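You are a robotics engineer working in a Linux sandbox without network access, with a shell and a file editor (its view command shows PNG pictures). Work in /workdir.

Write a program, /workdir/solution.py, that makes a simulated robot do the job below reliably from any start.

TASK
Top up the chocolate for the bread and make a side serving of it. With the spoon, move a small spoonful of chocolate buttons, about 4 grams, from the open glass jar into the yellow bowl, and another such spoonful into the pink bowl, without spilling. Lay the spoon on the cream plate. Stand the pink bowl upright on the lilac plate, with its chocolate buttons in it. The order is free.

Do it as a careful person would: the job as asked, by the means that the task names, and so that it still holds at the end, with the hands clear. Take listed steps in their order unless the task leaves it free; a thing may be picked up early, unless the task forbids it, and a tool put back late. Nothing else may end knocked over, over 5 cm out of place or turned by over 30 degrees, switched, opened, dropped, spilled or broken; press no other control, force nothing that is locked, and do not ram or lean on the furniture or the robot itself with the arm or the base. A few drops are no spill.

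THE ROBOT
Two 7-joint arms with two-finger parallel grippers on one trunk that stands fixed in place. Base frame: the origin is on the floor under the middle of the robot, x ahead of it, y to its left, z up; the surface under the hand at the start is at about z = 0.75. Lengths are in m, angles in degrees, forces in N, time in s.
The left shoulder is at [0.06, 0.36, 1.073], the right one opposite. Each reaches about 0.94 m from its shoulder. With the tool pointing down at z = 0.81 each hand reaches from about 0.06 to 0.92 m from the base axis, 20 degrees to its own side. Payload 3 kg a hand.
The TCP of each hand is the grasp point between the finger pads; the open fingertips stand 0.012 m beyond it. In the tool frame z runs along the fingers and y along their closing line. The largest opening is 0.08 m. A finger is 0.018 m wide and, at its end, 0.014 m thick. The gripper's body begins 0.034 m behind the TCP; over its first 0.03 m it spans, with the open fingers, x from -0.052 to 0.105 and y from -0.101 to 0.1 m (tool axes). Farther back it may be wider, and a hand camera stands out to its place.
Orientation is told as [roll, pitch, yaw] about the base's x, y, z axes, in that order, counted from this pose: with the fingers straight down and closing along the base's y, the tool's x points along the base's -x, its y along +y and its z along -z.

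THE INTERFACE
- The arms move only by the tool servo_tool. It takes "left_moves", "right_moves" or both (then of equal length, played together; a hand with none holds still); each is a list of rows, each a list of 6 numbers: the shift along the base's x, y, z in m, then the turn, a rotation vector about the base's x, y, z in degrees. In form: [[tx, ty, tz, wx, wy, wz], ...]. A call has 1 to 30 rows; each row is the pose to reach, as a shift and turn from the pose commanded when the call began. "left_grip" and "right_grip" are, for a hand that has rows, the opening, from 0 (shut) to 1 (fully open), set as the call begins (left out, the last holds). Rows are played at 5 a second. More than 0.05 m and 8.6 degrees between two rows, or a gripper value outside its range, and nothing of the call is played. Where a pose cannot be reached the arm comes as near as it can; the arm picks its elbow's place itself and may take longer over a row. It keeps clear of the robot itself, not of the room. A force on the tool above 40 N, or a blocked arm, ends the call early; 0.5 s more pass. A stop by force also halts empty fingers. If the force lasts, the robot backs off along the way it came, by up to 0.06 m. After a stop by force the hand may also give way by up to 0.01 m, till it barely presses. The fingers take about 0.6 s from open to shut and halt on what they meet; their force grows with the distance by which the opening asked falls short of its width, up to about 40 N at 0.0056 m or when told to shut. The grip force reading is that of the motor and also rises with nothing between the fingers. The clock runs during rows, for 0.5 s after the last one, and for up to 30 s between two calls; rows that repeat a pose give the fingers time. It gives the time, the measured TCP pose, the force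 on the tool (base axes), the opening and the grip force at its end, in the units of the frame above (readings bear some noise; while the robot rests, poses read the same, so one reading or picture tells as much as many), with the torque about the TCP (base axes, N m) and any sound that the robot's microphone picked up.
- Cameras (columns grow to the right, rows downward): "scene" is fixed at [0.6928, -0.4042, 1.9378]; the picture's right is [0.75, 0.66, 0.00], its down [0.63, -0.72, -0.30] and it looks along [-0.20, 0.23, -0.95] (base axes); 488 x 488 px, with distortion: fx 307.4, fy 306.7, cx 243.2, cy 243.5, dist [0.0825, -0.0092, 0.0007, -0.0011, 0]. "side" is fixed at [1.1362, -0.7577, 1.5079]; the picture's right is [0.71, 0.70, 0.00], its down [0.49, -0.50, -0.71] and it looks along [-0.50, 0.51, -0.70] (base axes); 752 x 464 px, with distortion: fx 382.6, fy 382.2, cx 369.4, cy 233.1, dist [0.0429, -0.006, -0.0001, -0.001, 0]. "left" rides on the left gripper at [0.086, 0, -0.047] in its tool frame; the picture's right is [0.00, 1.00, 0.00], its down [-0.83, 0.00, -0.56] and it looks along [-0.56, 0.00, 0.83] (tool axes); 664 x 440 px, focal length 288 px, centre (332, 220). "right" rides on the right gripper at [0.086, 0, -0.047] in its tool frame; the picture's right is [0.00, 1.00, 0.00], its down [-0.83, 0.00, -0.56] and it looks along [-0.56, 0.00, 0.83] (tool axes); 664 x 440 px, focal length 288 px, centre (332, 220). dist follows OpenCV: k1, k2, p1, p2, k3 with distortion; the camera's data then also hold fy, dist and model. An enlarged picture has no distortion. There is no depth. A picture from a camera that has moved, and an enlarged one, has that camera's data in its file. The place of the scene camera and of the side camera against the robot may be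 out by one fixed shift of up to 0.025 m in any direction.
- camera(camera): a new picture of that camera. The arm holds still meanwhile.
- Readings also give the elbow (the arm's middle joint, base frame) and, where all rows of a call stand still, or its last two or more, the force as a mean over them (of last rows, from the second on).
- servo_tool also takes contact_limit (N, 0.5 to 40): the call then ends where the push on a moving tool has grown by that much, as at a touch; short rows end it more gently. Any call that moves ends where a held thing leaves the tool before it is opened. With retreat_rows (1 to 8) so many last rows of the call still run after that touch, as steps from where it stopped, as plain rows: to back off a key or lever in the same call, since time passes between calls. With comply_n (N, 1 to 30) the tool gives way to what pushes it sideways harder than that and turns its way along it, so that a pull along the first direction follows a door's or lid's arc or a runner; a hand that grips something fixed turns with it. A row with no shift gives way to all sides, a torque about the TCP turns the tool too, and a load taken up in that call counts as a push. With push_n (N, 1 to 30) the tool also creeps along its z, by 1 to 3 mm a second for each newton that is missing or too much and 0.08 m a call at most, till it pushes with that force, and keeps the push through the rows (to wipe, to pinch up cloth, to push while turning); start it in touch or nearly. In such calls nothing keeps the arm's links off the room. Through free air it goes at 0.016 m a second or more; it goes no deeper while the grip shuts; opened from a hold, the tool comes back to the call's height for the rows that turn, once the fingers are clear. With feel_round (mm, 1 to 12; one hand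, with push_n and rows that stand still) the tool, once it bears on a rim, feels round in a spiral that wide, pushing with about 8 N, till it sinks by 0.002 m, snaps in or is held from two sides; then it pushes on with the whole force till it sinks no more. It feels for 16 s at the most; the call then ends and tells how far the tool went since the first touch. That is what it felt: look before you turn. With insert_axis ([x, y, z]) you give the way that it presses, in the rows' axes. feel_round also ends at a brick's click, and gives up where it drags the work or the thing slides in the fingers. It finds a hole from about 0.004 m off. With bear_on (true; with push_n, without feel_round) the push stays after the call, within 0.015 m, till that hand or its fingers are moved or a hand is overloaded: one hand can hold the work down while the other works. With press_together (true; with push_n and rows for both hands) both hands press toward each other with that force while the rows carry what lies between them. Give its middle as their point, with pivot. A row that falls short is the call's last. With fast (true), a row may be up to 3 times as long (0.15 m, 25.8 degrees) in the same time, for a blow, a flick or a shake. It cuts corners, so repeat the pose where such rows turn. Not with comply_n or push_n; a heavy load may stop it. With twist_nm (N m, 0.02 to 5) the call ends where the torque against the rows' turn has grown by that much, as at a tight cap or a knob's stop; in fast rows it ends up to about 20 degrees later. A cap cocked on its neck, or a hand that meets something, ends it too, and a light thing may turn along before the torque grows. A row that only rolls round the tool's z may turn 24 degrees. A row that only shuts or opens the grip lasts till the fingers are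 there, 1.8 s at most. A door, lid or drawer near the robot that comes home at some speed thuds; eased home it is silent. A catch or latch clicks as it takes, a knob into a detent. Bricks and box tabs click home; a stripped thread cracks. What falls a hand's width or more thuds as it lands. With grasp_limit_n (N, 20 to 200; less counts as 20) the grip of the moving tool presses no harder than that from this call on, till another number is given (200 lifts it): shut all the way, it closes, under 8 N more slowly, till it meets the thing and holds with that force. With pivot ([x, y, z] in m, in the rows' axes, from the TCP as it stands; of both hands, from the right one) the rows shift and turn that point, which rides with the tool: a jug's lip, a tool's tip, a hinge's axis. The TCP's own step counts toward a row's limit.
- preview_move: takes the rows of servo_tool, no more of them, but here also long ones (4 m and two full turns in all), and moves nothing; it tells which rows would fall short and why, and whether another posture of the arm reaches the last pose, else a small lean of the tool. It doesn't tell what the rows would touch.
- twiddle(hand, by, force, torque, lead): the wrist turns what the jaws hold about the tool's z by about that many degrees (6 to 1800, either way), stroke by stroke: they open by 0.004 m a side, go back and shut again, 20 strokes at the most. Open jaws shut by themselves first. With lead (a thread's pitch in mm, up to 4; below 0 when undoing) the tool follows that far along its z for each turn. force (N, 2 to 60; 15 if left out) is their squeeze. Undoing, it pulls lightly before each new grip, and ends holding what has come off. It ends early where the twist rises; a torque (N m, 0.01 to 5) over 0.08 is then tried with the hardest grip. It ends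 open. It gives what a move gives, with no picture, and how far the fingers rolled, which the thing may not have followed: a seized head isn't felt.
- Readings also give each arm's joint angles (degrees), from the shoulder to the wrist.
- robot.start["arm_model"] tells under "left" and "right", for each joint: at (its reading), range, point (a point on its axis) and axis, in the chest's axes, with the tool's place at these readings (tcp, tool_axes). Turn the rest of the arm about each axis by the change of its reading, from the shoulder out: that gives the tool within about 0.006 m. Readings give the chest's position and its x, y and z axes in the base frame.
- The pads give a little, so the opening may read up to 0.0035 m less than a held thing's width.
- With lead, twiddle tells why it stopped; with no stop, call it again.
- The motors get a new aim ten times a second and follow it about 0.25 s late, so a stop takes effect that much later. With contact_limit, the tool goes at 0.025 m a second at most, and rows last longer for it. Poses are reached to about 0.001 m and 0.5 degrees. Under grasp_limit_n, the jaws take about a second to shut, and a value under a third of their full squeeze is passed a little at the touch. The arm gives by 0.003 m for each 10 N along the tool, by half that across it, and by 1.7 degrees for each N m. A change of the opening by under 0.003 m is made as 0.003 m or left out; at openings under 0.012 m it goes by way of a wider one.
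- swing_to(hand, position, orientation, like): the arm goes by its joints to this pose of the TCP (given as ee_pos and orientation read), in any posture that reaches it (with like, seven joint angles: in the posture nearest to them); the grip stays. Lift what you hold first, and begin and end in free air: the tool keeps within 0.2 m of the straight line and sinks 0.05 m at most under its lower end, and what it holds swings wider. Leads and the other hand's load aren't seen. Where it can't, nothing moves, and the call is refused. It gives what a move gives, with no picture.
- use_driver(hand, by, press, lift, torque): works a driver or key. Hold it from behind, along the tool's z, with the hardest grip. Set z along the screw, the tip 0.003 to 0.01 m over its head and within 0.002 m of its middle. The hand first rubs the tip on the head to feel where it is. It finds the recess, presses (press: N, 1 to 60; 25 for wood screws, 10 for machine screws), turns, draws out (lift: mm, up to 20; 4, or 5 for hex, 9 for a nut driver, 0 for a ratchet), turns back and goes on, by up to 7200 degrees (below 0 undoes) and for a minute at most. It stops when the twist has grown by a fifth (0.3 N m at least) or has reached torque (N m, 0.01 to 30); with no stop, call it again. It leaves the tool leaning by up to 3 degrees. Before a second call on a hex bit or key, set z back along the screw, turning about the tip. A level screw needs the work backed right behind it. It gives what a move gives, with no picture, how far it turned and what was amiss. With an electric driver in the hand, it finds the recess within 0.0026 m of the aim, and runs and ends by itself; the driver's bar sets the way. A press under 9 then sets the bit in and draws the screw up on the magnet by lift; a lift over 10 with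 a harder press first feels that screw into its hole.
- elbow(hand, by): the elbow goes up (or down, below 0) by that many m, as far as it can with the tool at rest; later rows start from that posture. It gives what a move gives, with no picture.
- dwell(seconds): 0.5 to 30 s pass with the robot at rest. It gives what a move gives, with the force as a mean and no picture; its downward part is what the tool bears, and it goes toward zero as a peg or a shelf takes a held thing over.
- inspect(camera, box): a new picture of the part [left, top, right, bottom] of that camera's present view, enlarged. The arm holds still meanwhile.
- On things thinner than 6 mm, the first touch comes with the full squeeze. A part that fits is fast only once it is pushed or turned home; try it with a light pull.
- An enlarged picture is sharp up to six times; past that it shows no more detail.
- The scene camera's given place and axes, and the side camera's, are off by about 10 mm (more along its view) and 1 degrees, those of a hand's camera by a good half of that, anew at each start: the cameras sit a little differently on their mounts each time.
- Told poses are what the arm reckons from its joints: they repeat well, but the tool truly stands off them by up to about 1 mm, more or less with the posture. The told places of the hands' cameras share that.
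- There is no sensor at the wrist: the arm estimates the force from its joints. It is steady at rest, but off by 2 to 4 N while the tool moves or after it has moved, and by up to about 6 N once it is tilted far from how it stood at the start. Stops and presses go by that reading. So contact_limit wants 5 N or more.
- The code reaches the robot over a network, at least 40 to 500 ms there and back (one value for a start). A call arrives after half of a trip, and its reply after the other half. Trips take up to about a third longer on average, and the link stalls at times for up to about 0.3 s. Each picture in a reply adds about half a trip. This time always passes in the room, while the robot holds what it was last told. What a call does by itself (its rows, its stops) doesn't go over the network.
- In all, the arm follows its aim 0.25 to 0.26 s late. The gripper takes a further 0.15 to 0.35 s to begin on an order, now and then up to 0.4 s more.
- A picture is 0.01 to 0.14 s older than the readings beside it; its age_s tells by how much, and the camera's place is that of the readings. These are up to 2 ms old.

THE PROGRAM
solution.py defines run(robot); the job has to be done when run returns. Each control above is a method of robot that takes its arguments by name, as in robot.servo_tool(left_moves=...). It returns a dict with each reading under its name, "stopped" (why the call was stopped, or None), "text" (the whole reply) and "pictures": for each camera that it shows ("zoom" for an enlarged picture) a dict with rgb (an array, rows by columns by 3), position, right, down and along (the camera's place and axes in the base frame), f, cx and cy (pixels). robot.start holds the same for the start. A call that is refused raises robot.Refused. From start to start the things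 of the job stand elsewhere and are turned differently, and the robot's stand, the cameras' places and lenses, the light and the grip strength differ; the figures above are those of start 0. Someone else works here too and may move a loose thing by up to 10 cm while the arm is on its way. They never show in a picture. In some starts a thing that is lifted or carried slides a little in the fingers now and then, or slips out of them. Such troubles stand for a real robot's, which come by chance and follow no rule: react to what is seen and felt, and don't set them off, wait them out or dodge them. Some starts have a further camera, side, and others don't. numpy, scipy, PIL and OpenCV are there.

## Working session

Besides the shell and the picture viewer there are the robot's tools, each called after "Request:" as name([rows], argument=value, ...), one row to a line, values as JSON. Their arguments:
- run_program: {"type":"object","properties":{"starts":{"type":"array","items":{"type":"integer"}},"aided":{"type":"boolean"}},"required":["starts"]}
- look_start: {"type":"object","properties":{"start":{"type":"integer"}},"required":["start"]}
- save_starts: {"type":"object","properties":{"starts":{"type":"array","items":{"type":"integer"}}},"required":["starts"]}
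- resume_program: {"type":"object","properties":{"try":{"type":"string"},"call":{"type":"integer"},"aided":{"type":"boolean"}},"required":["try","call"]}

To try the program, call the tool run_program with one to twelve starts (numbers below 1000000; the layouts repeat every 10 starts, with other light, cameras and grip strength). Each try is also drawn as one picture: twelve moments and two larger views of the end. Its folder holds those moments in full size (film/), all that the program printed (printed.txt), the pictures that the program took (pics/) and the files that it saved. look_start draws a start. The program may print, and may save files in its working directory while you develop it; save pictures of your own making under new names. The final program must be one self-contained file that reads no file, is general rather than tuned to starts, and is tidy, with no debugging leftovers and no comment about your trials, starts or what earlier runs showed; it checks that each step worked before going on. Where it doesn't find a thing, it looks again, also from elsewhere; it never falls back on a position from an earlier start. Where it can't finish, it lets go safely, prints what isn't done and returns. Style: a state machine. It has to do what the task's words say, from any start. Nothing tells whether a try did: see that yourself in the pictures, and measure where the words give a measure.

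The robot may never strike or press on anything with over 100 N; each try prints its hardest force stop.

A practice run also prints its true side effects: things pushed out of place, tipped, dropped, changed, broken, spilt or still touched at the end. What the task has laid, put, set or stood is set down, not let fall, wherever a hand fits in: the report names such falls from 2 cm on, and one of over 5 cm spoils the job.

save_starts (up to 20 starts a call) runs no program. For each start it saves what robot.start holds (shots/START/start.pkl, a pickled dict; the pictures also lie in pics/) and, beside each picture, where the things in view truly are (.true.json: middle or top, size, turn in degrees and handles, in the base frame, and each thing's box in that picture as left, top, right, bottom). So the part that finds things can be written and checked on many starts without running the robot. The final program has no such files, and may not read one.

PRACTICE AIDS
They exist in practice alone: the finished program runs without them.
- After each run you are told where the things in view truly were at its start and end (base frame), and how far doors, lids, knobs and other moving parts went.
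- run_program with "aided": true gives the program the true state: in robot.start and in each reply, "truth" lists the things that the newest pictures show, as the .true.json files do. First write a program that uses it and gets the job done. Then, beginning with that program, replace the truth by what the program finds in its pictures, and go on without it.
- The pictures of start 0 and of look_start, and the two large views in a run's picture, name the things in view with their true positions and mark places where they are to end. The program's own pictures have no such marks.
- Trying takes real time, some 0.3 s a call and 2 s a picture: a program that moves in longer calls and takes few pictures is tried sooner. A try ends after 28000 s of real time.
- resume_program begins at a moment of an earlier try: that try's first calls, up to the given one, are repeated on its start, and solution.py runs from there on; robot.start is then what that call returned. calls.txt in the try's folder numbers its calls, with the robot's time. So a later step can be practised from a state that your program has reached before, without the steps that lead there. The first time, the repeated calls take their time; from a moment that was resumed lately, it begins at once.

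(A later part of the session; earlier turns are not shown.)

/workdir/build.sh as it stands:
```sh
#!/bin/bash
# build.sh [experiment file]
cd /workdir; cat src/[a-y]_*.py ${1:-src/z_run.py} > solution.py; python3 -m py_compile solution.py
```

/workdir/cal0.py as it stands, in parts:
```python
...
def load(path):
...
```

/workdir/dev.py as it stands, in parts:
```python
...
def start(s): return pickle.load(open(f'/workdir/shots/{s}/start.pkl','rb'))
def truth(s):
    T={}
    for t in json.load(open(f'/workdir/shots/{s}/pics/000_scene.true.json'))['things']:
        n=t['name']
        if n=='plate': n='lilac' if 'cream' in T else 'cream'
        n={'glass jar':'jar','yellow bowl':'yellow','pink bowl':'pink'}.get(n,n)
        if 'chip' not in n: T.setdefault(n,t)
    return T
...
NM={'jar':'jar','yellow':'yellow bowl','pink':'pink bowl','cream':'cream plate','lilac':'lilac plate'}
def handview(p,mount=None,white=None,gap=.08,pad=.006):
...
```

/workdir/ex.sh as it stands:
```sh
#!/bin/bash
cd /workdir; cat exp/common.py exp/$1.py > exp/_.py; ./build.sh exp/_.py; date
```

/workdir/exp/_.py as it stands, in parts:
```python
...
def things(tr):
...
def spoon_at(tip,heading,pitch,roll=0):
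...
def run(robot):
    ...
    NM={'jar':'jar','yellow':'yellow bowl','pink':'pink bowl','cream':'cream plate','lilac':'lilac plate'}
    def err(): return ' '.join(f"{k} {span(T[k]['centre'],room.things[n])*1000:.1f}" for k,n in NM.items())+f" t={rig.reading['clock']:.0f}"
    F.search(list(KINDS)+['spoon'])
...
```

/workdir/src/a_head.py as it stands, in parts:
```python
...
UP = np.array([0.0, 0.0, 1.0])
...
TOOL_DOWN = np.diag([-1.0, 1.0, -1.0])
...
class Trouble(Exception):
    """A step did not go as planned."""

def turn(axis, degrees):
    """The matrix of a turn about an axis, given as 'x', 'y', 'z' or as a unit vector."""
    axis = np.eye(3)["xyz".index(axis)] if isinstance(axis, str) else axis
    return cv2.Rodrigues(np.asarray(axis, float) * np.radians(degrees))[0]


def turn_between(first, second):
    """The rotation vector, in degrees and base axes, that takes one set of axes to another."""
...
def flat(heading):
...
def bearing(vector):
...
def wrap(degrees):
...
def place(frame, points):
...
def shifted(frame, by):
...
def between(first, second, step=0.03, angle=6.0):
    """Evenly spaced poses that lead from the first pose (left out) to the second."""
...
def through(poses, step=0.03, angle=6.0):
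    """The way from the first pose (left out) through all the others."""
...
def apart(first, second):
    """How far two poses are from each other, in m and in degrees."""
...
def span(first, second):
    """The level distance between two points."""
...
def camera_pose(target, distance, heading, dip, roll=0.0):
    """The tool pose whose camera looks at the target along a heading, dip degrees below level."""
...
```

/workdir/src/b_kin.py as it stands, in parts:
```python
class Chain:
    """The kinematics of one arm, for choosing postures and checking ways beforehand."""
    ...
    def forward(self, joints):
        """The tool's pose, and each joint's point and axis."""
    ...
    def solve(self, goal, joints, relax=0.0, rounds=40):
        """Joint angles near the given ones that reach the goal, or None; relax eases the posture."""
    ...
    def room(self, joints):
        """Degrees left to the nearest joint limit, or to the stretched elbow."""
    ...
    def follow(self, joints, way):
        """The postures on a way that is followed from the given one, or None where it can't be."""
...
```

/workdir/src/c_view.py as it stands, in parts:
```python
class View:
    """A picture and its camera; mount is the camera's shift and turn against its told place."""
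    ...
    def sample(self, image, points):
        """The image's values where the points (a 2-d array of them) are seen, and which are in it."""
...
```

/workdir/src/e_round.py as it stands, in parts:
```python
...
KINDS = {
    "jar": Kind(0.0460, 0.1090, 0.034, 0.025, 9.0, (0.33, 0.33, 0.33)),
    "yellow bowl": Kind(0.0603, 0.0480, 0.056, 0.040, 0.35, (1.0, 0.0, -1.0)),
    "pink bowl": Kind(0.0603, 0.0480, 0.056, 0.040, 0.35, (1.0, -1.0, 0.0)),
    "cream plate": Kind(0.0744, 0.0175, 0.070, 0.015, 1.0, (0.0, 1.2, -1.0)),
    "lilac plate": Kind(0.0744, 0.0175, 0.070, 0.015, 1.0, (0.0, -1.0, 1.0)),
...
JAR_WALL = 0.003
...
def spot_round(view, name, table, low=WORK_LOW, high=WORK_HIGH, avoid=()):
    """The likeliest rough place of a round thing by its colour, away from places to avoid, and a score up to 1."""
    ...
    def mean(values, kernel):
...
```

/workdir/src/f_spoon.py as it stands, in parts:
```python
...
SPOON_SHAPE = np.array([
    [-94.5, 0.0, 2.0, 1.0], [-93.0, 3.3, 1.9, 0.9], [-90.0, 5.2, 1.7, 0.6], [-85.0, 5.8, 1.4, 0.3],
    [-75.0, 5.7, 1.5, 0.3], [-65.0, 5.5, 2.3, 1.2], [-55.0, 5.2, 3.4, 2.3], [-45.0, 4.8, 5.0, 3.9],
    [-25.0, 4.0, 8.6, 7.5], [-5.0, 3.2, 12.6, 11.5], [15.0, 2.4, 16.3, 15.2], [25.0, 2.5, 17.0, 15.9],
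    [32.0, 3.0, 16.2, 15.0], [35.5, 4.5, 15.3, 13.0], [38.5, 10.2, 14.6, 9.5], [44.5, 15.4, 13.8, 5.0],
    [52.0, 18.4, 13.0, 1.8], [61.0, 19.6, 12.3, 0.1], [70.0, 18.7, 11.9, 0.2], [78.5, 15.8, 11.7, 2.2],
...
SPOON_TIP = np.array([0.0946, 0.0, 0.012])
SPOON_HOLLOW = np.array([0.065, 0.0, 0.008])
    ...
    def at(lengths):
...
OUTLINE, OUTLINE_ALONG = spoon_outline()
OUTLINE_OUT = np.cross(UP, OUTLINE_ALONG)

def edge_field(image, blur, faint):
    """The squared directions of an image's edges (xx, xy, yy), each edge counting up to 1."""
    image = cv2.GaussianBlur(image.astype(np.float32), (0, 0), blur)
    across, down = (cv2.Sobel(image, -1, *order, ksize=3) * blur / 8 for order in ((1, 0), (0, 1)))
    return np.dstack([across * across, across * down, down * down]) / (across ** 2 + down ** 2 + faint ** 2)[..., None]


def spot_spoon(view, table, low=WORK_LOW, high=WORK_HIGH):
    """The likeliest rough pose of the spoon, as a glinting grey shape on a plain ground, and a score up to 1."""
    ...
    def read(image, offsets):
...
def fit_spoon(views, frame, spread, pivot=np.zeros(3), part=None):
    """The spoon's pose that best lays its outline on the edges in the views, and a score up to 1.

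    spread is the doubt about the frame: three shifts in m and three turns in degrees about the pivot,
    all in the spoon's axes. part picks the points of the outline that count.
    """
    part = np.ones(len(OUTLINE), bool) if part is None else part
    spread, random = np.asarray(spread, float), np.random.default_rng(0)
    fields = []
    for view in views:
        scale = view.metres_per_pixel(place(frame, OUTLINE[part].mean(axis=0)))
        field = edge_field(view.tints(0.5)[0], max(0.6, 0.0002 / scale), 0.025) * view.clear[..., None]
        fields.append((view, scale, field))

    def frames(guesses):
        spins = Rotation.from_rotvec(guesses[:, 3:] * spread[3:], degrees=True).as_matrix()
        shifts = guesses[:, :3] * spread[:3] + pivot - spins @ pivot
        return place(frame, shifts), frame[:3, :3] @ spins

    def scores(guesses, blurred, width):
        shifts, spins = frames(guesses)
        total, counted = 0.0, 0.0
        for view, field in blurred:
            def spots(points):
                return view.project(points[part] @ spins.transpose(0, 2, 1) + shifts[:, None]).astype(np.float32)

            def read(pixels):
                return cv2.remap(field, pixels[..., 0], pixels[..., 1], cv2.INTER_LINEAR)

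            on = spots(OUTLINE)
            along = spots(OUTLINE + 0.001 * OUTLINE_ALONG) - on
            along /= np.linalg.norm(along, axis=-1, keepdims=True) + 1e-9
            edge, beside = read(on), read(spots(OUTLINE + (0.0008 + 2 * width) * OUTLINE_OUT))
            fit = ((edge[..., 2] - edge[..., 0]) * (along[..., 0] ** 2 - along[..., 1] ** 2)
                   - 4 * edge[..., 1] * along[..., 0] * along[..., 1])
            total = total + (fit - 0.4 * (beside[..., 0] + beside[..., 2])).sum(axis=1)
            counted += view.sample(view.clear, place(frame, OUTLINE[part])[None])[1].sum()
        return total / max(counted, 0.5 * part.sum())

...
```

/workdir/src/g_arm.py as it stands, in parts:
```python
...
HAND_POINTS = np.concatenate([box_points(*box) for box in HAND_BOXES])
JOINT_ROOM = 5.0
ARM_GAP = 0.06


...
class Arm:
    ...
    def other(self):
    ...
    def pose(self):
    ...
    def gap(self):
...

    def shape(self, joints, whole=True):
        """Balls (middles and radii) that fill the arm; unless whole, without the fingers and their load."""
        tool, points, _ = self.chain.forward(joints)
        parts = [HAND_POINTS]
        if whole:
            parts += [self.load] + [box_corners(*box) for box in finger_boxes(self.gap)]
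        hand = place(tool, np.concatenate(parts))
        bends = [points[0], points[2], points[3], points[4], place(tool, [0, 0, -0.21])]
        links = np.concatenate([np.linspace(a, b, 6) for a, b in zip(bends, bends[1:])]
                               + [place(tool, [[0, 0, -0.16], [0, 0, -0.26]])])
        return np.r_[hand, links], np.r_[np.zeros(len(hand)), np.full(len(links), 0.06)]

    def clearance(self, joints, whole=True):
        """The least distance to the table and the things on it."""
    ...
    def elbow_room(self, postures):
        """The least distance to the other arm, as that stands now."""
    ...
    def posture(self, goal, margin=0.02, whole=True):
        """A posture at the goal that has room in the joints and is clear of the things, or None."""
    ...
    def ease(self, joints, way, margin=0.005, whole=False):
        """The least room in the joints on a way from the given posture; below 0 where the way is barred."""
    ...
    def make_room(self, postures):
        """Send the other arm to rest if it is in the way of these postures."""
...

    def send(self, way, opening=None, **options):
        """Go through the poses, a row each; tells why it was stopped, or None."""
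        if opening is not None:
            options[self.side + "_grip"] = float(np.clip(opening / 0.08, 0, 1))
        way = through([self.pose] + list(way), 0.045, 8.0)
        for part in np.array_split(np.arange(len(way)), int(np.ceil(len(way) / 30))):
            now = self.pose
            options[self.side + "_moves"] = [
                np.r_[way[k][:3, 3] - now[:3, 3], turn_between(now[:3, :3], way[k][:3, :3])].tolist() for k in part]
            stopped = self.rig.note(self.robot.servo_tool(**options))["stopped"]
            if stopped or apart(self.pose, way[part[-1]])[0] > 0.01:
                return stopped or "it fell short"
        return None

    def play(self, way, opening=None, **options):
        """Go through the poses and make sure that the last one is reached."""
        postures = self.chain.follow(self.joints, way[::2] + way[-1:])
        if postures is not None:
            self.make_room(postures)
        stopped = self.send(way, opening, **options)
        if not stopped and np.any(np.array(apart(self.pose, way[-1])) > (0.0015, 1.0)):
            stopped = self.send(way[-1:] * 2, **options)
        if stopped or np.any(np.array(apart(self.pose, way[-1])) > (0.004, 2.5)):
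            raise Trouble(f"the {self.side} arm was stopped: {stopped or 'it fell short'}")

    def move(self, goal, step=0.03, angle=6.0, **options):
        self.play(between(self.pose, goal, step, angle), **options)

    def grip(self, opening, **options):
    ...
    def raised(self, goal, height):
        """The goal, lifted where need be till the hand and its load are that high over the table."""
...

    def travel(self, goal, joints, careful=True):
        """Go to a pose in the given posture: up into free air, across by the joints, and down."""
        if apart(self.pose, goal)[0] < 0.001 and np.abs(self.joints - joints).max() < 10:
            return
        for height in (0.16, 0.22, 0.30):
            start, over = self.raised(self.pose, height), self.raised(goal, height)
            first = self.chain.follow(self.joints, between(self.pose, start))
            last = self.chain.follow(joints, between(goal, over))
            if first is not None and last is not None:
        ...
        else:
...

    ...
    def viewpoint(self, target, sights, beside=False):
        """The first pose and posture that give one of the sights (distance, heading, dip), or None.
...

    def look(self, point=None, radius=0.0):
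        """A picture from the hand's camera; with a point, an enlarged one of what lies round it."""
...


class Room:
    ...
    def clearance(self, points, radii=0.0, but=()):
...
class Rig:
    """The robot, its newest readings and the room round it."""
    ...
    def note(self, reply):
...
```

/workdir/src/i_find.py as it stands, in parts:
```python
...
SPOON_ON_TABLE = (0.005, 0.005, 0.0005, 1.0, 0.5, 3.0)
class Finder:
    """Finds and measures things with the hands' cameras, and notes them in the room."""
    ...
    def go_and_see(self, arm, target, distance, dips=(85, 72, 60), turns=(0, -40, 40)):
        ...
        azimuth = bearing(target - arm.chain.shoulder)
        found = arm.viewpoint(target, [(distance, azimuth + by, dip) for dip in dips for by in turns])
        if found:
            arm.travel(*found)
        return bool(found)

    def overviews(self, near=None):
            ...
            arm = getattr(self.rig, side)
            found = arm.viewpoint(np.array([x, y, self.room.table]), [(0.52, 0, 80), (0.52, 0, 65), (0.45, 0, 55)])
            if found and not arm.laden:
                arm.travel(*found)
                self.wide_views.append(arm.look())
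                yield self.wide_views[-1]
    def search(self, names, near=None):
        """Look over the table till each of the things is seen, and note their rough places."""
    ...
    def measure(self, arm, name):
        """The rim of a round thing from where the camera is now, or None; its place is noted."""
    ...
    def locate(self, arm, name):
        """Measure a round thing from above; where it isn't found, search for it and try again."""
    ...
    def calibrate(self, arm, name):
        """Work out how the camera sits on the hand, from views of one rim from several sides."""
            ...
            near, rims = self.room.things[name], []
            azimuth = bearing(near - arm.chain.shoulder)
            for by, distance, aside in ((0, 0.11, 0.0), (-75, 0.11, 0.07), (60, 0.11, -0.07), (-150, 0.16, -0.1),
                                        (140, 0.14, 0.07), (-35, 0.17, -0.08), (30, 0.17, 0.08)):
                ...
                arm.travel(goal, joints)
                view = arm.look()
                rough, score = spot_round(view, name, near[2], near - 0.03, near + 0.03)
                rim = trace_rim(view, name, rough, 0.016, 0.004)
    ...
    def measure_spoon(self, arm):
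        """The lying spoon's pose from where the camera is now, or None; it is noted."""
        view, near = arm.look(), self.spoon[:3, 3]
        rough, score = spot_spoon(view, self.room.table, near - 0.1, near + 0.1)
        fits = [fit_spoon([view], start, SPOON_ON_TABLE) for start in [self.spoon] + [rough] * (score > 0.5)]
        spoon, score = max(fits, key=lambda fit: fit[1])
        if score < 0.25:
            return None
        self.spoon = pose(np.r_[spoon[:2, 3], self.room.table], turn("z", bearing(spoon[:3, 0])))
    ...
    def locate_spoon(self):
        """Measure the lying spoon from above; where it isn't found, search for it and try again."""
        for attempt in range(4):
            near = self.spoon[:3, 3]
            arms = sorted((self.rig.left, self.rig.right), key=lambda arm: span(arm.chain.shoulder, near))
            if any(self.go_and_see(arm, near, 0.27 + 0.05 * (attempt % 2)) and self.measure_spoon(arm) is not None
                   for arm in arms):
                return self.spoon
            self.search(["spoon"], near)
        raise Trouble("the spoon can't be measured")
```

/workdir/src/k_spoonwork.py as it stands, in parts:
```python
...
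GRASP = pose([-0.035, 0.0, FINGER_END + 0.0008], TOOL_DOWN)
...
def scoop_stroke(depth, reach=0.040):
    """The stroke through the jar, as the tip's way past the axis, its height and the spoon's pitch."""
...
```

```bash
cd /workdir && python3 - <<'E'
s=open('src/f_spoon.py').read()
s=s.replace("max(0.6, 0.0002 / scale), 0.025)","max(0.6, 0.0002 / scale), PAR['faint'])")
s=s.replace("total = total + (fit - 0.4 * (beside[..., 0] + beside[..., 2])).sum(axis=1)","total = total + (fit - PAR['out'] * (beside[..., 0] + beside[..., 2])) @ weight")
s=s.replace("counted += view.sample(view.clear, place(frame, OUTLINE[part])[None])[1].sum()","counted += view.sample(view.clear, place(frame, OUTLINE[part])[None])[1][0] @ weight")
s=s.replace("return total / max(counted, 0.5 * part.sum())","return total / max(counted, 0.5 * weight.sum())")
s=s.replace("    fields = []\n","    weight, fields = 1 + PAR['end'] * OUTLINE_OUT[part, 0] ** 2, []\n")
s=s.replace("(0.0008 + 2 * width)","(PAR['off'] + 2 * width)")
s=s.replace("def edge_field","PAR=dict(faint=.025,out=.4,end=0,off=.0008)\n\n\ndef edge_field")
open('src/f_spoon.py','w').write(s)
E
cat > t3.py <<'E'
from dev import *
import time,itertools
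from multiprocessing import Pool
D=[(n,handview(p,m,white),S) for n,p,m,white,S in pickle.load(open('spoonset.pkl','rb'))]
def test(par):
    PAR.update(par);rng=np.random.default_rng(1);E=[];SC=[]
    for n,w,S in D:
        F0=S@pose([rng.uniform(-.008,.008),rng.uniform(-.004,.004),0],turn('z',rng.uniform(-3,3)))
        F,sc=fit_spoon([w],F0,SPOON_ON_TABLE);e=(np.linalg.inv(S)@F)[:2,3]*1000;E.append(e);SC.append(sc)
    E=np.array(E);return f'{par} {E.mean(0).round(2)} {E.std(0).round(2)} {np.abs(E).max(0).round(1)} {min(SC):.2f} {np.mean(SC):.2f}'
for r in Pool(2).imap(test,[dict(faint=f,out=o,end=e,off=off) for f in(.06,.12) for o in(.4,1.) for e in(0,3) for off in (.0008,.0016)]): print(r)
E
OMP_NUM_THREADS=1 OPENBLAS_NUM_THREADS=1 python3 t3.py
```

```text
{'faint': 0.06, 'out': 0.4, 'end': 0, 'off': 0.0008} [0.05 0.03] [0.92 0.75] [2.6 2. ] 0.25 0.34
{'faint': 0.06, 'out': 0.4, 'end': 0, 'off': 0.0016} [0.22 0.02] [0.93 0.75] [2.4 2.3] 0.29 0.39
{'faint': 0.06, 'out': 0.4, 'end': 3, 'off': 0.0008} [-0.06 -0.04] [0.89 0.59] [3.1 1.5] 0.25 0.34
{'faint': 0.06, 'out': 0.4, 'end': 3, 'off': 0.0016} [-0.07 -0.02] [0.87 0.61] [2.9 1.5] 0.31 0.39
{'faint': 0.06, 'out': 1.0, 'end': 0, 'off': 0.0008} [0.   0.19] [0.97 1.39] [2.7 5.5] 0.01 0.16
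{'faint': 0.06, 'out': 1.0, 'end': 0, 'off': 0.0016} [0.11 0.1 ] [0.75 1.23] [1.7 5.7] 0.16 0.28
{'faint': 0.06, 'out': 1.0, 'end': 3, 'off': 0.0008} [-0.32  0.08] [1.17 1.2 ] [4.4 5.4] -0.00 0.16
{'faint': 0.06, 'out': 1.0, 'end': 3, 'off': 0.0016} [-0.02 -0.15] [0.95 0.59] [3.3 1.5] 0.16 0.28
{'faint': 0.12, 'out': 0.4, 'end': 0, 'off': 0.0008} [-0.04  0.1 ] [1.11 0.92] [3.3 2.3] 0.16 0.22
{'faint': 0.12, 'out': 0.4, 'end': 0, 'off': 0.0016} [0.11 0.16] [0.87 0.89] [2.4 2.3] 0.17 0.25
{'faint': 0.12, 'out': 0.4, 'end': 3, 'off': 0.0008} [0.08 0.08] [0.74 0.82] [2.2 2.1] 0.16 0.22
{'faint': 0.12, 'out': 0.4, 'end': 3, 'off': 0.0016} [0.19 0.1 ] [0.79 0.74] [2.2 2. ] 0.20 0.25
{'faint': 0.12, 'out': 1.0, 'end': 0, 'off': 0.0008} [-0.11 -0.07] [1.03 0.62] [3.1 1.4] 0.05 0.13
{'faint': 0.12, 'out': 1.0, 'end': 0, 'off': 0.0016} [ 0.08 -0.02] [0.75 0.58] [1.6 1.5] 0.14 0.21
{'faint': 0.12, 'out': 1.0, 'end': 3, 'off': 0.0008} [-0.07  0.03] [0.87 0.66] [2.3 1.4] 0.03 0.13
{'faint': 0.12, 'out': 1.0, 'end': 3, 'off': 0.0016} [ 0.08 -0.09] [0.71 0.63] [1.7 1.4] 0.13 0.21
```

```bash
cd /workdir && python3 - <<'E'
s=open('src/f_spoon.py').read()
s=s.replace("PAR=dict(faint=.025,out=.4,end=0,off=.0008)\n\n\n","")
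s=s.replace("PAR['faint']","0.09").replace("PAR['out']","0.7").replace("PAR['end']","3").replace("PAR['off']","0.0016")
open('src/f_spoon.py','w').write(s)
E
cat > fake.py <<'E'
# kinematic stand-in for planning tests
from dev import *
class Fake:
    class Refused(Exception): pass
    def __init__(s,n=0):
        s.start=start(n);s.ch={k:Chain(s.start['arm_model'][k],np.array(s.start['chest position'])) for k in('left','right')}
        s.q={k:np.array(s.start[k+'_joint angles'],float) for k in s.ch};s.gap={k:.08 for k in s.ch};s.start.update(s.read());s.n=0
    def read(s):
        o={'stopped':None}
        for k in s.ch:
            T=s.ch[k].forward(s.q[k])[0]
            o.update({k+'_ee_pos':T[:3,3],k+'_orientation':Rotation.from_matrix(T[:3,:3]@TOOL_DOWN).as_euler('xyz',degrees=True),k+'_joint angles':s.q[k],k+'_finger_gap':s.gap[k]})
        return o
    def servo_tool(s,**o):
        s.n+=1
        for k in s.ch:
            if k+'_moves' in o:
                T=s.ch[k].forward(s.q[k])[0]
                if k+'_grip' in o: s.gap[k]=max(.0095,o[k+'_grip']*.08)
                for r in o[k+'_moves']:
                    q=s.ch[k].solve(pose(T[:3,3]+r[:3],Rotation.from_rotvec(r[3:],degrees=True).as_matrix()@T[:3,:3]),s.q[k])
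                    if q is not None: s.q[k]=q
        return s.read()
    def swing_to(s,hand,position,orientation,like):
        s.n+=1;s.q[hand]=s.ch[hand].solve(pose(position,Rotation.from_euler('xyz',orientation,degrees=True).as_matrix()@TOOL_DOWN),like);return s.read()
def rig_for(n):
    rig=Rig(Fake(n));T=truth(n)
    for k,N in NM.items(): rig.room.things[N]=np.array([*T[k]['centre'][:2],.75])
    return rig,pose([*T['spoon']['centre'][:2],.75],turn('z',T['spoon']['yaw']))
E
cat > t3.py <<'E'
from fake import *
rig,S=rig_for(5);arm=rig.left;near=rig.room.things['jar'];azimuth=bearing(near-arm.chain.shoulder)
for by, distance, aside in ((0, 0.11, 0.0), (-75, 0.11, 0.07), (60, 0.11, -0.07), (-150, 0.16, -0.1)):
    goal=camera_pose(near+flat(azimuth+by+90)*aside,distance+.109,azimuth+by,88);q=arm.posture(goal,.03);print(by,q)
    if q is None: continue
    for h in(.16,.22,.3):
        a=arm.chain.follow(arm.joints,between(arm.pose,arm.raised(arm.pose,h)));b=arm.chain.follow(q,between(goal,arm.raised(goal,h)))
        print(h,a and a[-1].round(),b and b[-1].round(),a and b and round(min(map(arm.clearance,np.linspace(a[-1],b[-1],12))),3))
    try: arm.travel(goal,q)
    except Trouble as e: print(e)
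E
python3 t3.py
```

```text
0 None
-75 None
60 None
-150 [ -6.1886   9.7379  -1.0732 135.4135 -66.3419  10.5129 -97.9278]
0.16 [  8.   1.   6. 116.  -0.  63.  13.] [ -6.  10.  -1. 135. -66.  11. -98.] 0.059
0.22 [  8.   1.   6. 116.  -0.  63.  13.] [  -8.    3.    2.  138.  -51.   14. -112.] 0.105
0.3 [  8.   1.   6. 116.  -0.  63.  13.] [  -7.   -6.    4.  137.  -32.   22. -130.] 0.185
```

```bash
cd /workdir && python3 - <<'E'
s=open('src/g_arm.py').read()
a=s.index('    def travel(');b=s.index('    def look(')
s=s[:a]+'''    def route(self, goal, joints):
        """A way to the goal in the given posture: up into free air, across by the joints and down; or None."""
        for height in (0.16, 0.22, 0.30):
            start, over = self.raised(self.pose, height), self.raised(goal, height)
            rise = self.chain.follow(self.joints, between(self.pose, start))
            fall = self.chain.follow(joints, between(goal, over))
            if fall is None:
                return None
            if rise is None:
                start, rise = self.pose, [self.joints]
            across = list(np.linspace(rise[-1], fall[-1], 12))
            if min(map(self.clearance, across)) > min(0.035, self.clearance(rise[-1]) - 0.002):
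                return Route(start, over, goal, fall[-1], rise + across + fall)
        return None

    def travel(self, route, careful=True):
        """Go a route; if careful, the other arm is sent to rest where it is in the way."""
        if route is None:
            raise Trouble(f"the {self.side} arm has no free way")
        if apart(self.pose, route.goal) < (0.001, 0.0) and apart(self.pose, route.goal)[1] < 1.0:
            return
        if careful:
            self.make_room(route.postures)
        if apart(self.pose, route.start)[0] > 0.002:
            self.send(between(self.pose, route.start))
        if not self.swing(route.over, route.joints):
            if careful:
                self.other.park()
            if not (careful and self.swing(route.over, route.joints)):
                self.move(route.over)
        if apart(self.pose, route.goal)[0] > 0.002:
            self.move(route.goal)

    def swing(self, goal, joints):
        """Go to the goal by the joints; tells whether the robot found a way."""
        angles = Rotation.from_matrix(goal[:3, :3] @ TOOL_DOWN).as_euler("xyz", degrees=True)
        try:
            reply = self.robot.swing_to(hand=self.side, position=goal[:3, 3].tolist(), orientation=angles.tolist(),
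                                        like=joints.tolist())
        except self.robot.Refused:
            return False
        if self.rig.note(reply)["stopped"]:
            raise Trouble(f"the {self.side} arm was stopped: {reply['stopped']}")
        return True

    def park(self):
        self.travel(self.route(self.rest, self.chain.posture(self.rest)), careful=False)

    def go(self, goals, beside=False):
        """Go to the first of the poses that is easy to get to, and tell whether there was one.

        beside tells that the other arm has to stay where it is.
        """
        for goal in goals:
            joints = self.posture(goal, 0.03)
            route = None if joints is None or self.chain.room(joints) < 10 else self.route(goal, joints)
            if route and not (beside and self.elbow_room(route.postures) < ARM_GAP):
                try:
                    self.travel(route, careful=not beside)
                    return True
                except ShortOfGoal:
                    continue
        return False

    def aim(self, target, sights, beside=False):
        """Point the camera at a target by the first of the sights (distance, heading, dip) that can be had."""
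        return self.go((camera_pose(target, *sight, roll) for sight in sights for roll in (0, -60, 60, -120, 120, 180)),
                       beside)

'''+s[b:]
s=s.replace('''        if apart(self.pose, route.goal) < (0.001, 0.0) and apart(self.pose, route.goal)[1] < 1.0:
            return
''','''        if self.at(route.goal, 0.001, 1.0):
            return
''')
s=s.replace('''    def shape(self''','''    def at(self, goal, distance, angle):
        off = apart(self.pose, goal)
        return off[0] <= distance and off[1] <= angle

    def shape(self''')
a=s.index('    def send(');b=s.index('    def move(')
s=s[:a]+'''    def send(self, way, opening=None, **options):
        """Go through the poses, a row each, as far as the arm gets; tells why it was stopped, or None."""
        if opening is not None:
            options[self.side + "_grip"] = float(np.clip(opening / 0.08, 0, 1))
        way = through([self.pose] + list(way), 0.045, 8.0)
        for part in np.array_split(np.arange(len(way)), int(np.ceil(len(way) / 30))):
            now = self.pose
            options[self.side + "_moves"] = [
                np.r_[way[k][:3, 3] - now[:3, 3], turn_between(now[:3, :3], way[k][:3, :3])].tolist() for k in part]
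            stopped = self.rig.note(self.robot.servo_tool(**options))["stopped"]
            if stopped or not self.at(way[part[-1]], 0.01, 5.0):
                return stopped
        return None

    def play(self, way, opening=None, **options):
        """Go through the poses and make sure that the last one is reached."""
        postures = self.chain.follow(self.joints, way[::2] + way[-1:])
        if postures is not None:
            self.make_room(postures)
        stopped = self.send(way, opening, **options)
        if not stopped and self.at(way[-1], 0.01, 5.0) and not self.at(way[-1], 0.0015, 1.0):
            stopped = self.send(way[-1:] * 2, **options)
        if stopped:
            raise Trouble(f"the {self.side} arm was stopped: {stopped}")
        if not self.at(way[-1], 0.004, 2.5):
            raise ShortOfGoal(f"the {self.side} arm fell short")

'''+s[b:]
s=s.replace("JOINT_ROOM = 5.0\nARM_GAP = 0.06\n",'JOINT_ROOM = 3.0\nARM_GAP = 0.06\nRoute = namedtuple("Route", "start over goal joints postures")\n')
s=s.replace("if apart(self.pose, route.start)[0] > 0.002:","if not self.at(route.start, 0.002, 2.0):").replace("if apart(self.pose, route.goal)[0] > 0.002:","if not self.at(route.goal, 0.002, 2.0):")
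open('src/g_arm.py','w').write(s)
s=open('src/a_head.py').read()
s=s.replace('''def turn(axis''','''class ShortOfGoal(Trouble):
    """An arm did not get all the way."""


def turn(axis''',1)
open('src/a_head.py','w').write(s)
s=open('src/i_find.py').read()
s=s.replace('''        found = arm.viewpoint(target, [(distance, azimuth + by, dip) for dip in dips for by in turns])
        if found:
            arm.travel(*found)
        return bool(found)
''','''        return arm.aim(target, [(distance, azimuth + by, dip) for dip in dips for by in turns])
''')
s=s.replace('''            found = arm.viewpoint(np.array([x, y, self.room.table]), [(0.52, 0, 80), (0.52, 0, 65), (0.45, 0, 55)])
            if found and not arm.laden:
                arm.travel(*found)
''','''            if not arm.laden and arm.aim(np.array([x, y, self.room.table]), [(0.52, 0, 80), (0.52, 0, 65), (0.45, 0, 55)]):
''')
a=s.index('            azimuth = bearing(near - arm.chain.shoulder)\n            for by, distance');b=s.index('                view = arm.look()\n                rough, score = spot_round(view, name, near[2], near - 0.03')
s=s[:a]+'''            azimuth, used = bearing(near - arm.chain.shoulder), []
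            for distance, aside, dip in ((0.22, 0.0, 88), (0.22, 0.07, 88), (0.27, -0.1, 88), (0.22, -0.07, 88), (0.25, 0.05, 62)):
                turns = sorted(range(-180, 180, 20), key=lambda by: -min([abs(wrap(by - old)) for old in used] + [100]) + abs(by) / 10)
                if not arm.go(camera_pose(near + flat(azimuth + by + 90) * aside, distance, azimuth + by, dip) for by in turns):
                    continue
                used.append(bearing(arm.pose[:3, 1]) - 90 - azimuth)
'''+s[b:]
s=s.replace('''        view, near = arm.look(), self.spoon[:3, 3]
        rough, score = spot_spoon(view, self.room.table, near - 0.1, near + 0.1)
        fits = [fit_spoon([view], start, SPOON_ON_TABLE) for start in [self.spoon] + [rough] * (score > 0.5)]
        spoon, score = max(fits, key=lambda fit: fit[1])
        if score < 0.25:
''','''        near = self.spoon[:3, 3]
        rough, score = spot_spoon(arm.look(), self.room.table, near - 0.05, near + 0.05)
        starts = [self.spoon] + [rough] * (score > 0.5)
        view = arm.look(starts[-1][:3, 3], 0.11)
        spoon, score = max((fit_spoon([view], start, SPOON_ON_TABLE) for start in starts), key=lambda fit: fit[1])
        if score < 0.12:
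''')
open('src/i_find.py','w').write(s)
E
cat > t3.py <<'E'
from dev import *
D=[(n,handview(p,m,white),S) for n,p,m,white,S in pickle.load(open('spoonset.pkl','rb'))]
rng=np.random.default_rng(1);a=[];b=[]
for n,w,S in D:
    a.append(fit_spoon([w],S,SPOON_ON_TABLE)[1])
    b.append(fit_spoon([w],S@pose([rng.uniform(-.05,.05),rng.uniform(-.05,.05),0],turn('z',rng.uniform(-40,40))),SPOON_ON_TABLE)[1])
print(np.sort(a).round(2),np.sort(b).round(2))
E
python3 t3.py
```

```text
[0.21 0.21 0.22 0.24 0.25 0.25 0.25 0.25 0.26 0.26 0.26 0.27 0.27 0.27 0.28 0.29 0.29 0.29 0.3  0.3  0.31 0.31 0.32 0.32 0.32 0.33 0.34 0.35] [-0.01 -0.01 -0.01 -0.01 -0.   -0.   -0.   -0.   -0.   -0.   -0.   -0.    0.    0.    0.    0.    0.01  0.01  0.01  0.01  0.01  0.01  0.01  0.02  0.03  0.05
  0.05  0.12]
```

```bash
cd /workdir && sed -i 's/if score < 0.12:/if score < 0.14:/' src/i_find.py && cat > t3.py <<'E'
from fake import *
import time
from multiprocessing import Pool
def one(n):
    rig,S=rig_for(n);L,R=rig.left,rig.right;J=rig.room.things['jar'];R.park();out=[]
    stroke=scoop_stroke(.016);res={};t=time.time()
    for hd in range(-180,180,20):
        way=[spoon_at(J+flat(hd)*u+UP*h,hd,p)@GRASP for u,h,p in stroke]
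        lv=spoon_at(J+flat(hd)*.03+UP*.16,hd,0)@GRASP
        q=L.posture(lv)
        if q is not None:
            e=L.ease(q,between(lv,way[0],.03,10)+way[::3]+[lv],margin=0)
            if e>0: res[hd]=round(e)
    out.append(f'{n} jar {J[:2]} {res} {time.time()-t:.1f}s')
    hd=max([h for h in res if -100<=h<=0],key=lambda h:min(res[h],25)-abs(h+40)/100)
    lv=spoon_at(J+flat(hd)*.03+UP*.16,hd,0)@GRASP;L.go([lv]);H=J+UP*.155
    for dip in(88,72,55):
        ok=[]
        for h in range(-180,180,30):
            for roll in (0,-60,60,-120,120,180):
                g=camera_pose(H,.26,h,dip,roll);q=R.posture(g,.03)
                if q is not None and R.chain.room(q)>10 and R.elbow_room([q])>ARM_GAP: ok.append(h);break
        out.append(f'   hd {hd} dip {dip} {ok}')
    return '\n'.join(out)
for r in Pool(2).imap(one,range(10)): print(r)
E
OMP_NUM_THREADS=1 OPENBLAS_NUM_THREADS=1 python3 t3.py
```

```text
0 jar [0.648 0.356] {-140: 45, -120: 50, -100: 57, -80: 53, -60: 46, -40: 34, -20: 11, 20: 12, 40: 34, 60: 46, 80: 37, 100: 25, 120: 16} 0.5s
   hd -40 dip 88 []
   hd -40 dip 72 [90]
   hd -40 dip 55 [60, 90]
1 jar [0.64 0.45] {-140: 33, -120: 47, -100: 54, -80: 55, -60: 49, -40: 42, -20: 24, 40: 26, 60: 43, 80: 45, 100: 31, 120: 21} 0.4s
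   hd -40 dip 88 []
   hd -40 dip 72 []
   hd -40 dip 55 [60, 90]
2 jar [0.535 0.208] {-180: 10, -160: 28, -140: 33, -120: 39, -100: 36, -80: 29, -60: 24, -40: 20, -20: 18, 0: 19, 20: 23, 40: 28, 60: 31, 80: 16} 0.5s
   hd -80 dip 88 []
   hd -80 dip 72 [60, 90, 120, 150]
   hd -80 dip 55 [30, 60, 90, 120, 150]
3 jar [0.59  0.331] {-160: 19, -140: 34, -120: 40, -100: 45, -80: 40, -60: 34, -40: 28, -20: 25, 0: 24, 20: 26, 40: 30, 60: 36, 80: 30, 100: 20, 120: 18} 0.5s
   hd -40 dip 88 []
   hd -40 dip 72 [90]
   hd -40 dip 55 [60, 90]
4 jar [0.667 0.27 ] {-160: 30, -140: 51, -120: 58, -100: 59, -80: 51, -60: 35, -40: 5, 40: 32, 60: 47, 80: 32, 100: 21} 0.4s
   hd -60 dip 88 []
   hd -60 dip 72 [60, 90, 120]
   hd -60 dip 55 [30, 60, 90]
5 jar [0.703 0.314] {-140: 52, -120: 60, -100: 55, -80: 47, -60: 27, 60: 37, 80: 37, 100: 24, 120: 10} 0.4s
   hd -60 dip 88 []
   hd -60 dip 72 [90, 120]
   hd -60 dip 55 [30, 60, 90]
6 jar [0.557 0.454] {-140: 27, -120: 31, -100: 38, -80: 39, -60: 33, -40: 27, -20: 22, 0: 20, 20: 20, 40: 22, 60: 27, 80: 33, 100: 24, 120: 19} 0.5s
   hd -40 dip 88 []
   hd -40 dip 72 [90]
   hd -40 dip 55 [60, 90]
7 jar [0.678 0.238] {-160: 35, -140: 55, -120: 62, -100: 55, -80: 47, -60: 24, 40: 27, 60: 45, 80: 31, 100: 19} 0.4s
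   hd -80 dip 88 []
   hd -80 dip 72 [60, 90, 120]
   hd -80 dip 55 [30, 60, 90]
8 jar [0.582 0.299] {-160: 24, -140: 34, -120: 41, -100: 43, -80: 38, -60: 32, -40: 27, -20: 24, 0: 23, 20: 25, 40: 30, 60: 36, 80: 27, 100: 18, 120: 17} 0.5s
   hd -40 dip 88 []
   hd -40 dip 72 [90, 120]
   hd -40 dip 55 [60, 90, 120]
9 jar [0.592 0.412] {-140: 34, -120: 38, -100: 45, -80: 44, -60: 37, -40: 31, -20: 27, 0: 25, 20: 25, 40: 28, 60: 34, 80: 38, 100: 24, 120: 20} 0.4s
   hd -40 dip 88 []
   hd -40 dip 72 [90]
   hd -40 dip 55 [60, 90]
```

```bash
cd /workdir && cat > t3.py <<'E'
from fake import *
for H,hd in (([.55,.05,.91],-70),([.52,.10,.91],-90),([.5,.1,.91],-45),([.5,.0,.91],-60)):
    rig,S=rig_for(0);L,R=rig.left,rig.right;R.park();H=np.array(H)
    lv=spoon_at(H+flat(hd)*.03,hd,0)@GRASP;L.go([lv]);print(H,hd,L.chain.room(L.joints))
    for dip in(88,68,50):
        ok={}
        for h in range(-180,180,30):
            for roll in (0,-60,60,-120,120,180):
                g=camera_pose(H,.28,h,dip,roll);q=R.posture(g,.03)
                if q is not None and R.chain.room(q)>10 and R.elbow_room([q])>ARM_GAP: ok[h]=(roll,round(R.elbow_room([q]),2));break
        print('   dip',dip,str(ok).replace('np.float64','').replace(' ',''))
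E
OMP_NUM_THREADS=1 OPENBLAS_NUM_THREADS=1 python3 t3.py
```

```text
[0.55 0.05 0.91] -70 37.83209496945332
   dip 88 {}
   dip 68 {-180:(-120,(0.08)),30:(120,(0.07)),60:(120,(0.09)),90:(-120,(0.07)),120:(-120,(0.1)),150:(-120,(0.1))}
   dip 50 {-180:(-60,(0.07)),30:(120,(0.11)),60:(0,(0.06)),90:(0,(0.09)),120:(0,(0.1)),150:(0,(0.08))}
[0.52 0.1  0.91] -90 34.411944208190874
   dip 88 {}
   dip 68 {30:(120,(0.08)),60:(120,(0.1)),90:(-120,(0.09)),120:(-120,(0.1)),150:(-120,(0.09))}
   dip 50 {0:(120,(0.08)),30:(60,(0.08)),60:(0,(0.07)),90:(0,(0.1)),120:(0,(0.09)),150:(-60,(0.08))}
[0.5  0.1  0.91] -45 20.970979171631683
   dip 88 {}
   dip 68 {-180:(-120,(0.1)),60:(120,(0.07)),90:(120,(0.1)),120:(-120,(0.07)),150:(-120,(0.1))}
   dip 50 {-180:(0,(0.07)),30:(120,(0.06)),60:(60,(0.06)),90:(0,(0.07)),120:(0,(0.1)),150:(0,(0.1))}
[0.5  0.   0.91] -60 32.37498488943845
   dip 88 {}
   dip 68 {-180:(-120,(0.09)),60:(120,(0.09)),90:(120,(0.1)),120:(-120,(0.09)),150:(-120,(0.1))}
   dip 50 {-180:(-60,(0.08)),30:(120,(0.09)),60:(60,(0.08)),90:(0,(0.09)),120:(0,(0.1)),150:(0,(0.09))}
```

```bash
cd /workdir && cat > src/k_spoonwork.py <<'E'


FINGER_END = 0.012
SCOOPING_GRASP = pose([-0.035, 0.0, FINGER_END + 0.0008], TOOL_DOWN)
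MOVING_GRASPS = [pose([along, 0.0, height], turn("z", flip) @ TOOL_DOWN)
                 for along, height in ((-0.035, FINGER_END + 0.0008), (0.012, 0.022)) for flip in (0, 180)]
SPOON_POINTS = OUTLINE[::6] - [0, 0, 0.004]
SHOW_AT = np.array([0.53, 0.07, 0.17])
SHOW_HEADING = -75.0


def spoon_at(tip, heading, pitch):
    """The spoon's pose with its tip at a point, pointing along a heading and pitch degrees down."""
    axes = turn("z", heading) @ turn("y", pitch)
    return pose(tip - axes @ SPOON_TIP, axes)


def least_pitch(forward, height, margin):
    """The least pitch at which the spoon, its tip that far past the jar's axis and that high, clears the rim."""
    rim = np.array([JAR_WALL / 2 - KINDS["jar"].radius, KINDS["jar"].height])
    along = np.linspace(SPOON_SHAPE[0, 0], SPOON_HOLLOW[0], 80)
    under = np.c_[along, 0 * along, np.interp(along, SPOON_SHAPE[:, 0], SPOON_SHAPE[:, 3])] - SPOON_TIP
    for pitch in np.arange(0.0, 90.0, 0.5):
        points = (under @ turn("y", pitch).T)[:, ::2] + [forward, height]
        if np.linalg.norm(np.maximum(points - rim, 0), axis=1).min() > margin:
            return pitch
    return 90.0


# A stroke is a list of steps: how far the tip is past a vessel's axis, how high it is, and the spoon's pitch.
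OVER_VESSEL = (0.13, 0.20, 0.0)
INTO_JAR = [(0.025, 0.15, 0.0), (0.02, 0.135, 4.0), (0.015, 0.115, 15.0), (0.01, 0.09, 35.0), (0.005, 0.07, 52.0),
            (-0.005, 0.055, 74.0)]
OUT_OF_JAR = [(0.035, 0.13, 5.0), (0.03, 0.14, -5.0), (0.03, 0.16, -18.0), (0.03, 0.16, -18.0), (0.03, 0.16, 0.0)]
INTO_BOWL = [(0.025, 0.15, 0.0), (0.02, 0.075, 0.0), (0.015, 0.05, 12.0), (0.005, 0.028, 26.0)]


def digging_stroke(depth, reach):
    """Down behind the heap, forward to the far wall, and up along that."""
    stroke = [(-0.005, height, 74.0) for height in np.linspace(0.045, depth, 7)]
    stroke += [(forward, height, least_pitch(forward, height, 0.004) + 4)
               for forward, height in zip(np.linspace(-0.003, reach, 12), np.linspace(depth, depth + 0.002, 12))]
    return stroke + [(reach, height, least_pitch(reach, height, 0.012))
                     for height in np.linspace(depth + 0.005, 0.125, 18)]


def tipping_stroke(pitch):
    """Tip the spoon out low in a bowl, and bring it up again."""
    return [(0.0, 0.027, 45.0), (0.0, 0.027, pitch), (0.0, 0.027, pitch), (0.0, 0.04, pitch), (0.0, 0.09, 45.0),
            (0.02, 0.15, 0.0)]


class Spoon:
    """Handles the spoon; hold is its pose in the frame of the tool that has it."""

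    def __init__(self, rig, finder):
        self.rig, self.room, self.finder = rig, rig.room, finder
        self.arm, self.hold = None, None

    @property
    def pose(self):
        return self.arm.pose @ self.hold

    def tool(self, spoon):
        return spoon @ np.linalg.inv(self.hold)

    def note_hold(self, arm, hold):
        if self.arm:
            self.arm.load, self.arm.laden = np.zeros((0, 3)), False
        self.arm, self.hold = arm, hold
        if arm:
            arm.load = place(hold, SPOON_POINTS)

    def check_grip(self):
        if not 0.002 < self.arm.gap < 0.016:
            raise Trouble("the spoon is not in the fingers")

    def grasp_posture(self, arm, goal):
        """The posture at a pose near the table that can be reached from straight above, or None."""
        joints = arm.posture(goal, 0.001, whole=False)
        if joints is None or arm.ease(joints, between(goal, shifted(goal, 0.17 * UP)), 0.0) < JOINT_ROOM:
            return None
        return joints

    def pick(self, arm, grasp):
        """Take the spoon from where it lies; tells whether it was still there."""
        goal = self.finder.spoon @ grasp
        over = shifted(goal, 0.07 * UP)
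        arm.travel(arm.route(over, arm.chain.follow(self.grasp_posture(arm, goal), between(goal, over))[-1]))
        if self.finder.measure_spoon(arm) is None or not np.all(np.less(apart(goal, self.finder.spoon @ grasp), (0.01, 6))):
            return False
        spoon = self.finder.spoon
        goal = spoon @ grasp
        arm.move(shifted(goal, 0.03 * UP), opening=0.035)
        arm.move(shifted(goal, 0.004 * UP), 0.008, contact_limit=8)
        if goal[2, 3] - self.room.table < FINGER_END + 0.002:
            arm.send(between(arm.pose, shifted(goal, -0.008 * UP), 0.0005), contact_limit=6)
            spoon = shifted(spoon, UP * (arm.pose[2, 3] - FINGER_END - spoon[2, 3]))
            goal = spoon @ grasp
            arm.send([shifted(goal, 0.002 * UP)])
        arm.send([goal])
        arm.grip(0.0)
        arm.grip(0.0)
        spoon_in_tool = np.linalg.inv(arm.pose) @ spoon
        spoon_in_tool[1, 3] = 0.0
        self.note_hold(arm, spoon_in_tool)
        self.check_grip()
        arm.move(shifted(arm.pose, 0.03 * UP), 0.006)
        arm.move(arm.raised(arm.pose, 0.15), 0.02)
        self.check_grip()
        return True

    def poses(self, stroke, centre, heading):
        """The tool's poses for a stroke at a vessel."""
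        return [self.tool(spoon_at(centre + flat(heading) * forward + UP * height, heading, pitch))
                for forward, height, pitch in stroke]

    def carry(self, goal):
        """Bring the tool to a pose without tipping the spoon on the way."""
        if self.arm.laden:
            self.arm.move(goal, 0.02, 5.0)
        else:
            self.arm.travel(self.arm.route(goal, self.arm.posture(goal)))
        self.check_grip()

    def ease(self, way):
        """The least room in the joints on a way that begins where carry would bring the tool."""
        arm = self.arm
        joints, start = (arm.joints, arm.pose) if arm.laden else (arm.posture(way[0]), way[0])
        return -1.0 if joints is None else arm.ease(joints, through([start] + way, 0.04, 12.0), 0.001)

    def approach(self, name, stroke):
        """Bring the spoon over a vessel, measure that, and give a heading along which the stroke can be made."""
        for _ in range(5):
            centre = self.room.things[name]
            headings = sorted(range(-180, 180, 15), key=lambda heading: abs(wrap(heading - SHOW_HEADING)))
            eases = [self.ease(self.poses([OVER_VESSEL] + stroke, centre, heading)) for heading in headings]
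            heading = headings[np.argmax(np.minimum(eases, 20))]
            if max(eases) < JOINT_ROOM:
                raise Trouble(f"the spoon can't get into the {name}")
            self.carry(self.poses([OVER_VESSEL], centre, heading)[0])
            if not self.finder.measure(self.arm, name):
                self.finder.search([name], centre)
            elif span(centre, self.room.things[name]) < 0.015:
                return heading
        raise Trouble(f"the {name} can't be measured")

    def scoop(self, depth, reach):
        """Tip what is on the spoon back into the jar and take a new spoonful."""
        digging = digging_stroke(depth, reach)
        heading = self.approach("jar", INTO_JAR + digging[::5] + OUT_OF_JAR)
        jar = self.room.things["jar"]
        self.arm.laden = True
        self.arm.play(through([self.arm.pose] + self.poses(INTO_JAR, jar, heading), 0.02, 5.0))
        self.arm.play(self.poses(digging, jar, heading))
        self.arm.play(through([self.arm.pose] + self.poses(OUT_OF_JAR, jar, heading), 0.015, 4.0))
        self.check_grip()

    def pour(self, name, pitch=65.0):
        """Tip the spoonful into a bowl."""
        heading = self.approach(name, INTO_BOWL + tipping_stroke(pitch))
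        bowl = self.room.things[name]
        self.arm.play(through([self.arm.pose] + self.poses(INTO_BOWL, bowl, heading), 0.02, 4.0))
        self.arm.play(through([self.arm.pose] + self.poses(tipping_stroke(pitch), bowl, heading), 0.02, 4.0))
        self.check_grip()

    def show(self):
        """Hold the spoon level between the arms."""
        self.carry(self.tool(spoon_at(SHOW_AT + UP * self.room.table + 0.03 * flat(SHOW_HEADING), SHOW_HEADING, 0.0)))

    def view(self, side, dip):
        """A close view of the spoon by the other hand, from side degrees off its tip; or None."""
        eye, hollow = self.arm.other, place(self.pose, SPOON_HOLLOW)
        heading = bearing(self.pose[:3, 0]) + 180 + side
        sights = [(distance, heading + by, dip - lower) for lower, by in ((0, 0), (5, 0), (5, -0.25 * side), (10, 0))
                  for distance in (0.28, 0.34)]
        return eye.look(place(self.pose, [0.045, 0, 0.01]), 0.05) if eye.aim(hollow, sights, beside=True) else None
E
cat > exp/common.py <<'E'

import pickle
np.set_printoptions(precision=4,suppress=True,linewidth=160)
NM={'jar':'jar','yellow':'yellow bowl','pink':'pink bowl','cream':'cream plate','lilac':'lilac plate'}
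def things(tr):
    T={}
    for t in tr:
        n=t['name']
        if n=='plate': n='lilac' if 'cream' in T else 'cream'
        n={'glass jar':'jar','yellow bowl':'yellow','pink bowl':'pink'}.get(n,n)
        if 'chip' not in n: T.setdefault(n,t)
    return T
def pack(v):
    d=dict(v.__dict__);d['rgb']=cv2.imencode('.png',d['rgb'])[1];d['clear']=cv2.imencode('.png',d['clear'])[1];return d
LOG=open('log.txt','w')
def log(*a): print(*a,file=LOG,flush=True)
E
cat >> dev.py <<'E'
def unpack(d):
    v=View.__new__(View);v.__dict__.update(d);v.rgb=cv2.imdecode(d['rgb'],1);v.clear=cv2.imdecode(d['clear'],0);return v
E
cat > exp/e5.py <<'E'
def run(robot):
    rig=Rig(robot);L,R=rig.left,rig.right;T=things(robot.start['truth']);F=Finder(rig);room=rig.room;sp=Spoon(rig,F)
    F.search(list(KINDS)+['spoon'])
    F.calibrate(L,'jar');F.calibrate(R,'pink bowl');F.locate(R,'yellow bowl')
    log(' '.join(f"{k} {span(T[k]['centre'],room.things[n])*1000:.1f}" for k,n in NM.items()),rig.reading['clock'])
    S=F.locate_spoon()
    log(sp.pick(L,SCOOPING_GRASP),sp.hold[:3,3],((F.spoon[:3,3]-T['spoon']['centre'])@S[:3,:3]*1000).round(1))
    data=[];rng=np.random.default_rng(int(T['spoon']['yaw'])+500)
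    for k in range(7):
        par=(round(rng.uniform(.012,.02),4),.040)
        if k: sp.scoop(*par)
        sp.show()
        views=[sp.view(side,dip) for side,dip in((-80,50),(-50,68),(0,72),(50,68),(80,50))]
        ok=[v for v in views if v]
        fit,sc=fit_spoon(ok,sp.pose,(.003,.001,.002,2,3,1),np.array([-.035,0,.006]),OUTLINE[:,0]>-.02)
        d=np.linalg.inv(sp.pose)@fit
        log(k,par,len(ok),round(sc,2),((place(d,SPOON_TIP)-SPOON_TIP)*1000).round(1),turn_between(np.eye(3),d[:3,:3]).round(1),L.gap,room.things['jar'],rig.reading['clock'])
        data.append(dict(par=par,views=[v and pack(v) for v in views],fit=fit,truth=things(rig.reading.get('truth',[])).get('spoon')))
        sp.note_hold(L,np.linalg.inv(L.pose)@fit);L.laden=k>0
        pickle.dump(data,open('data.pkl','wb'))
    sp.pour('pink bowl');L.laden=False;L.park();F.locate(R,'pink bowl');R.look(room.things['pink bowl'],.07)
E
./ex.sh e5
```

```text
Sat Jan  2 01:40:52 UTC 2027
```

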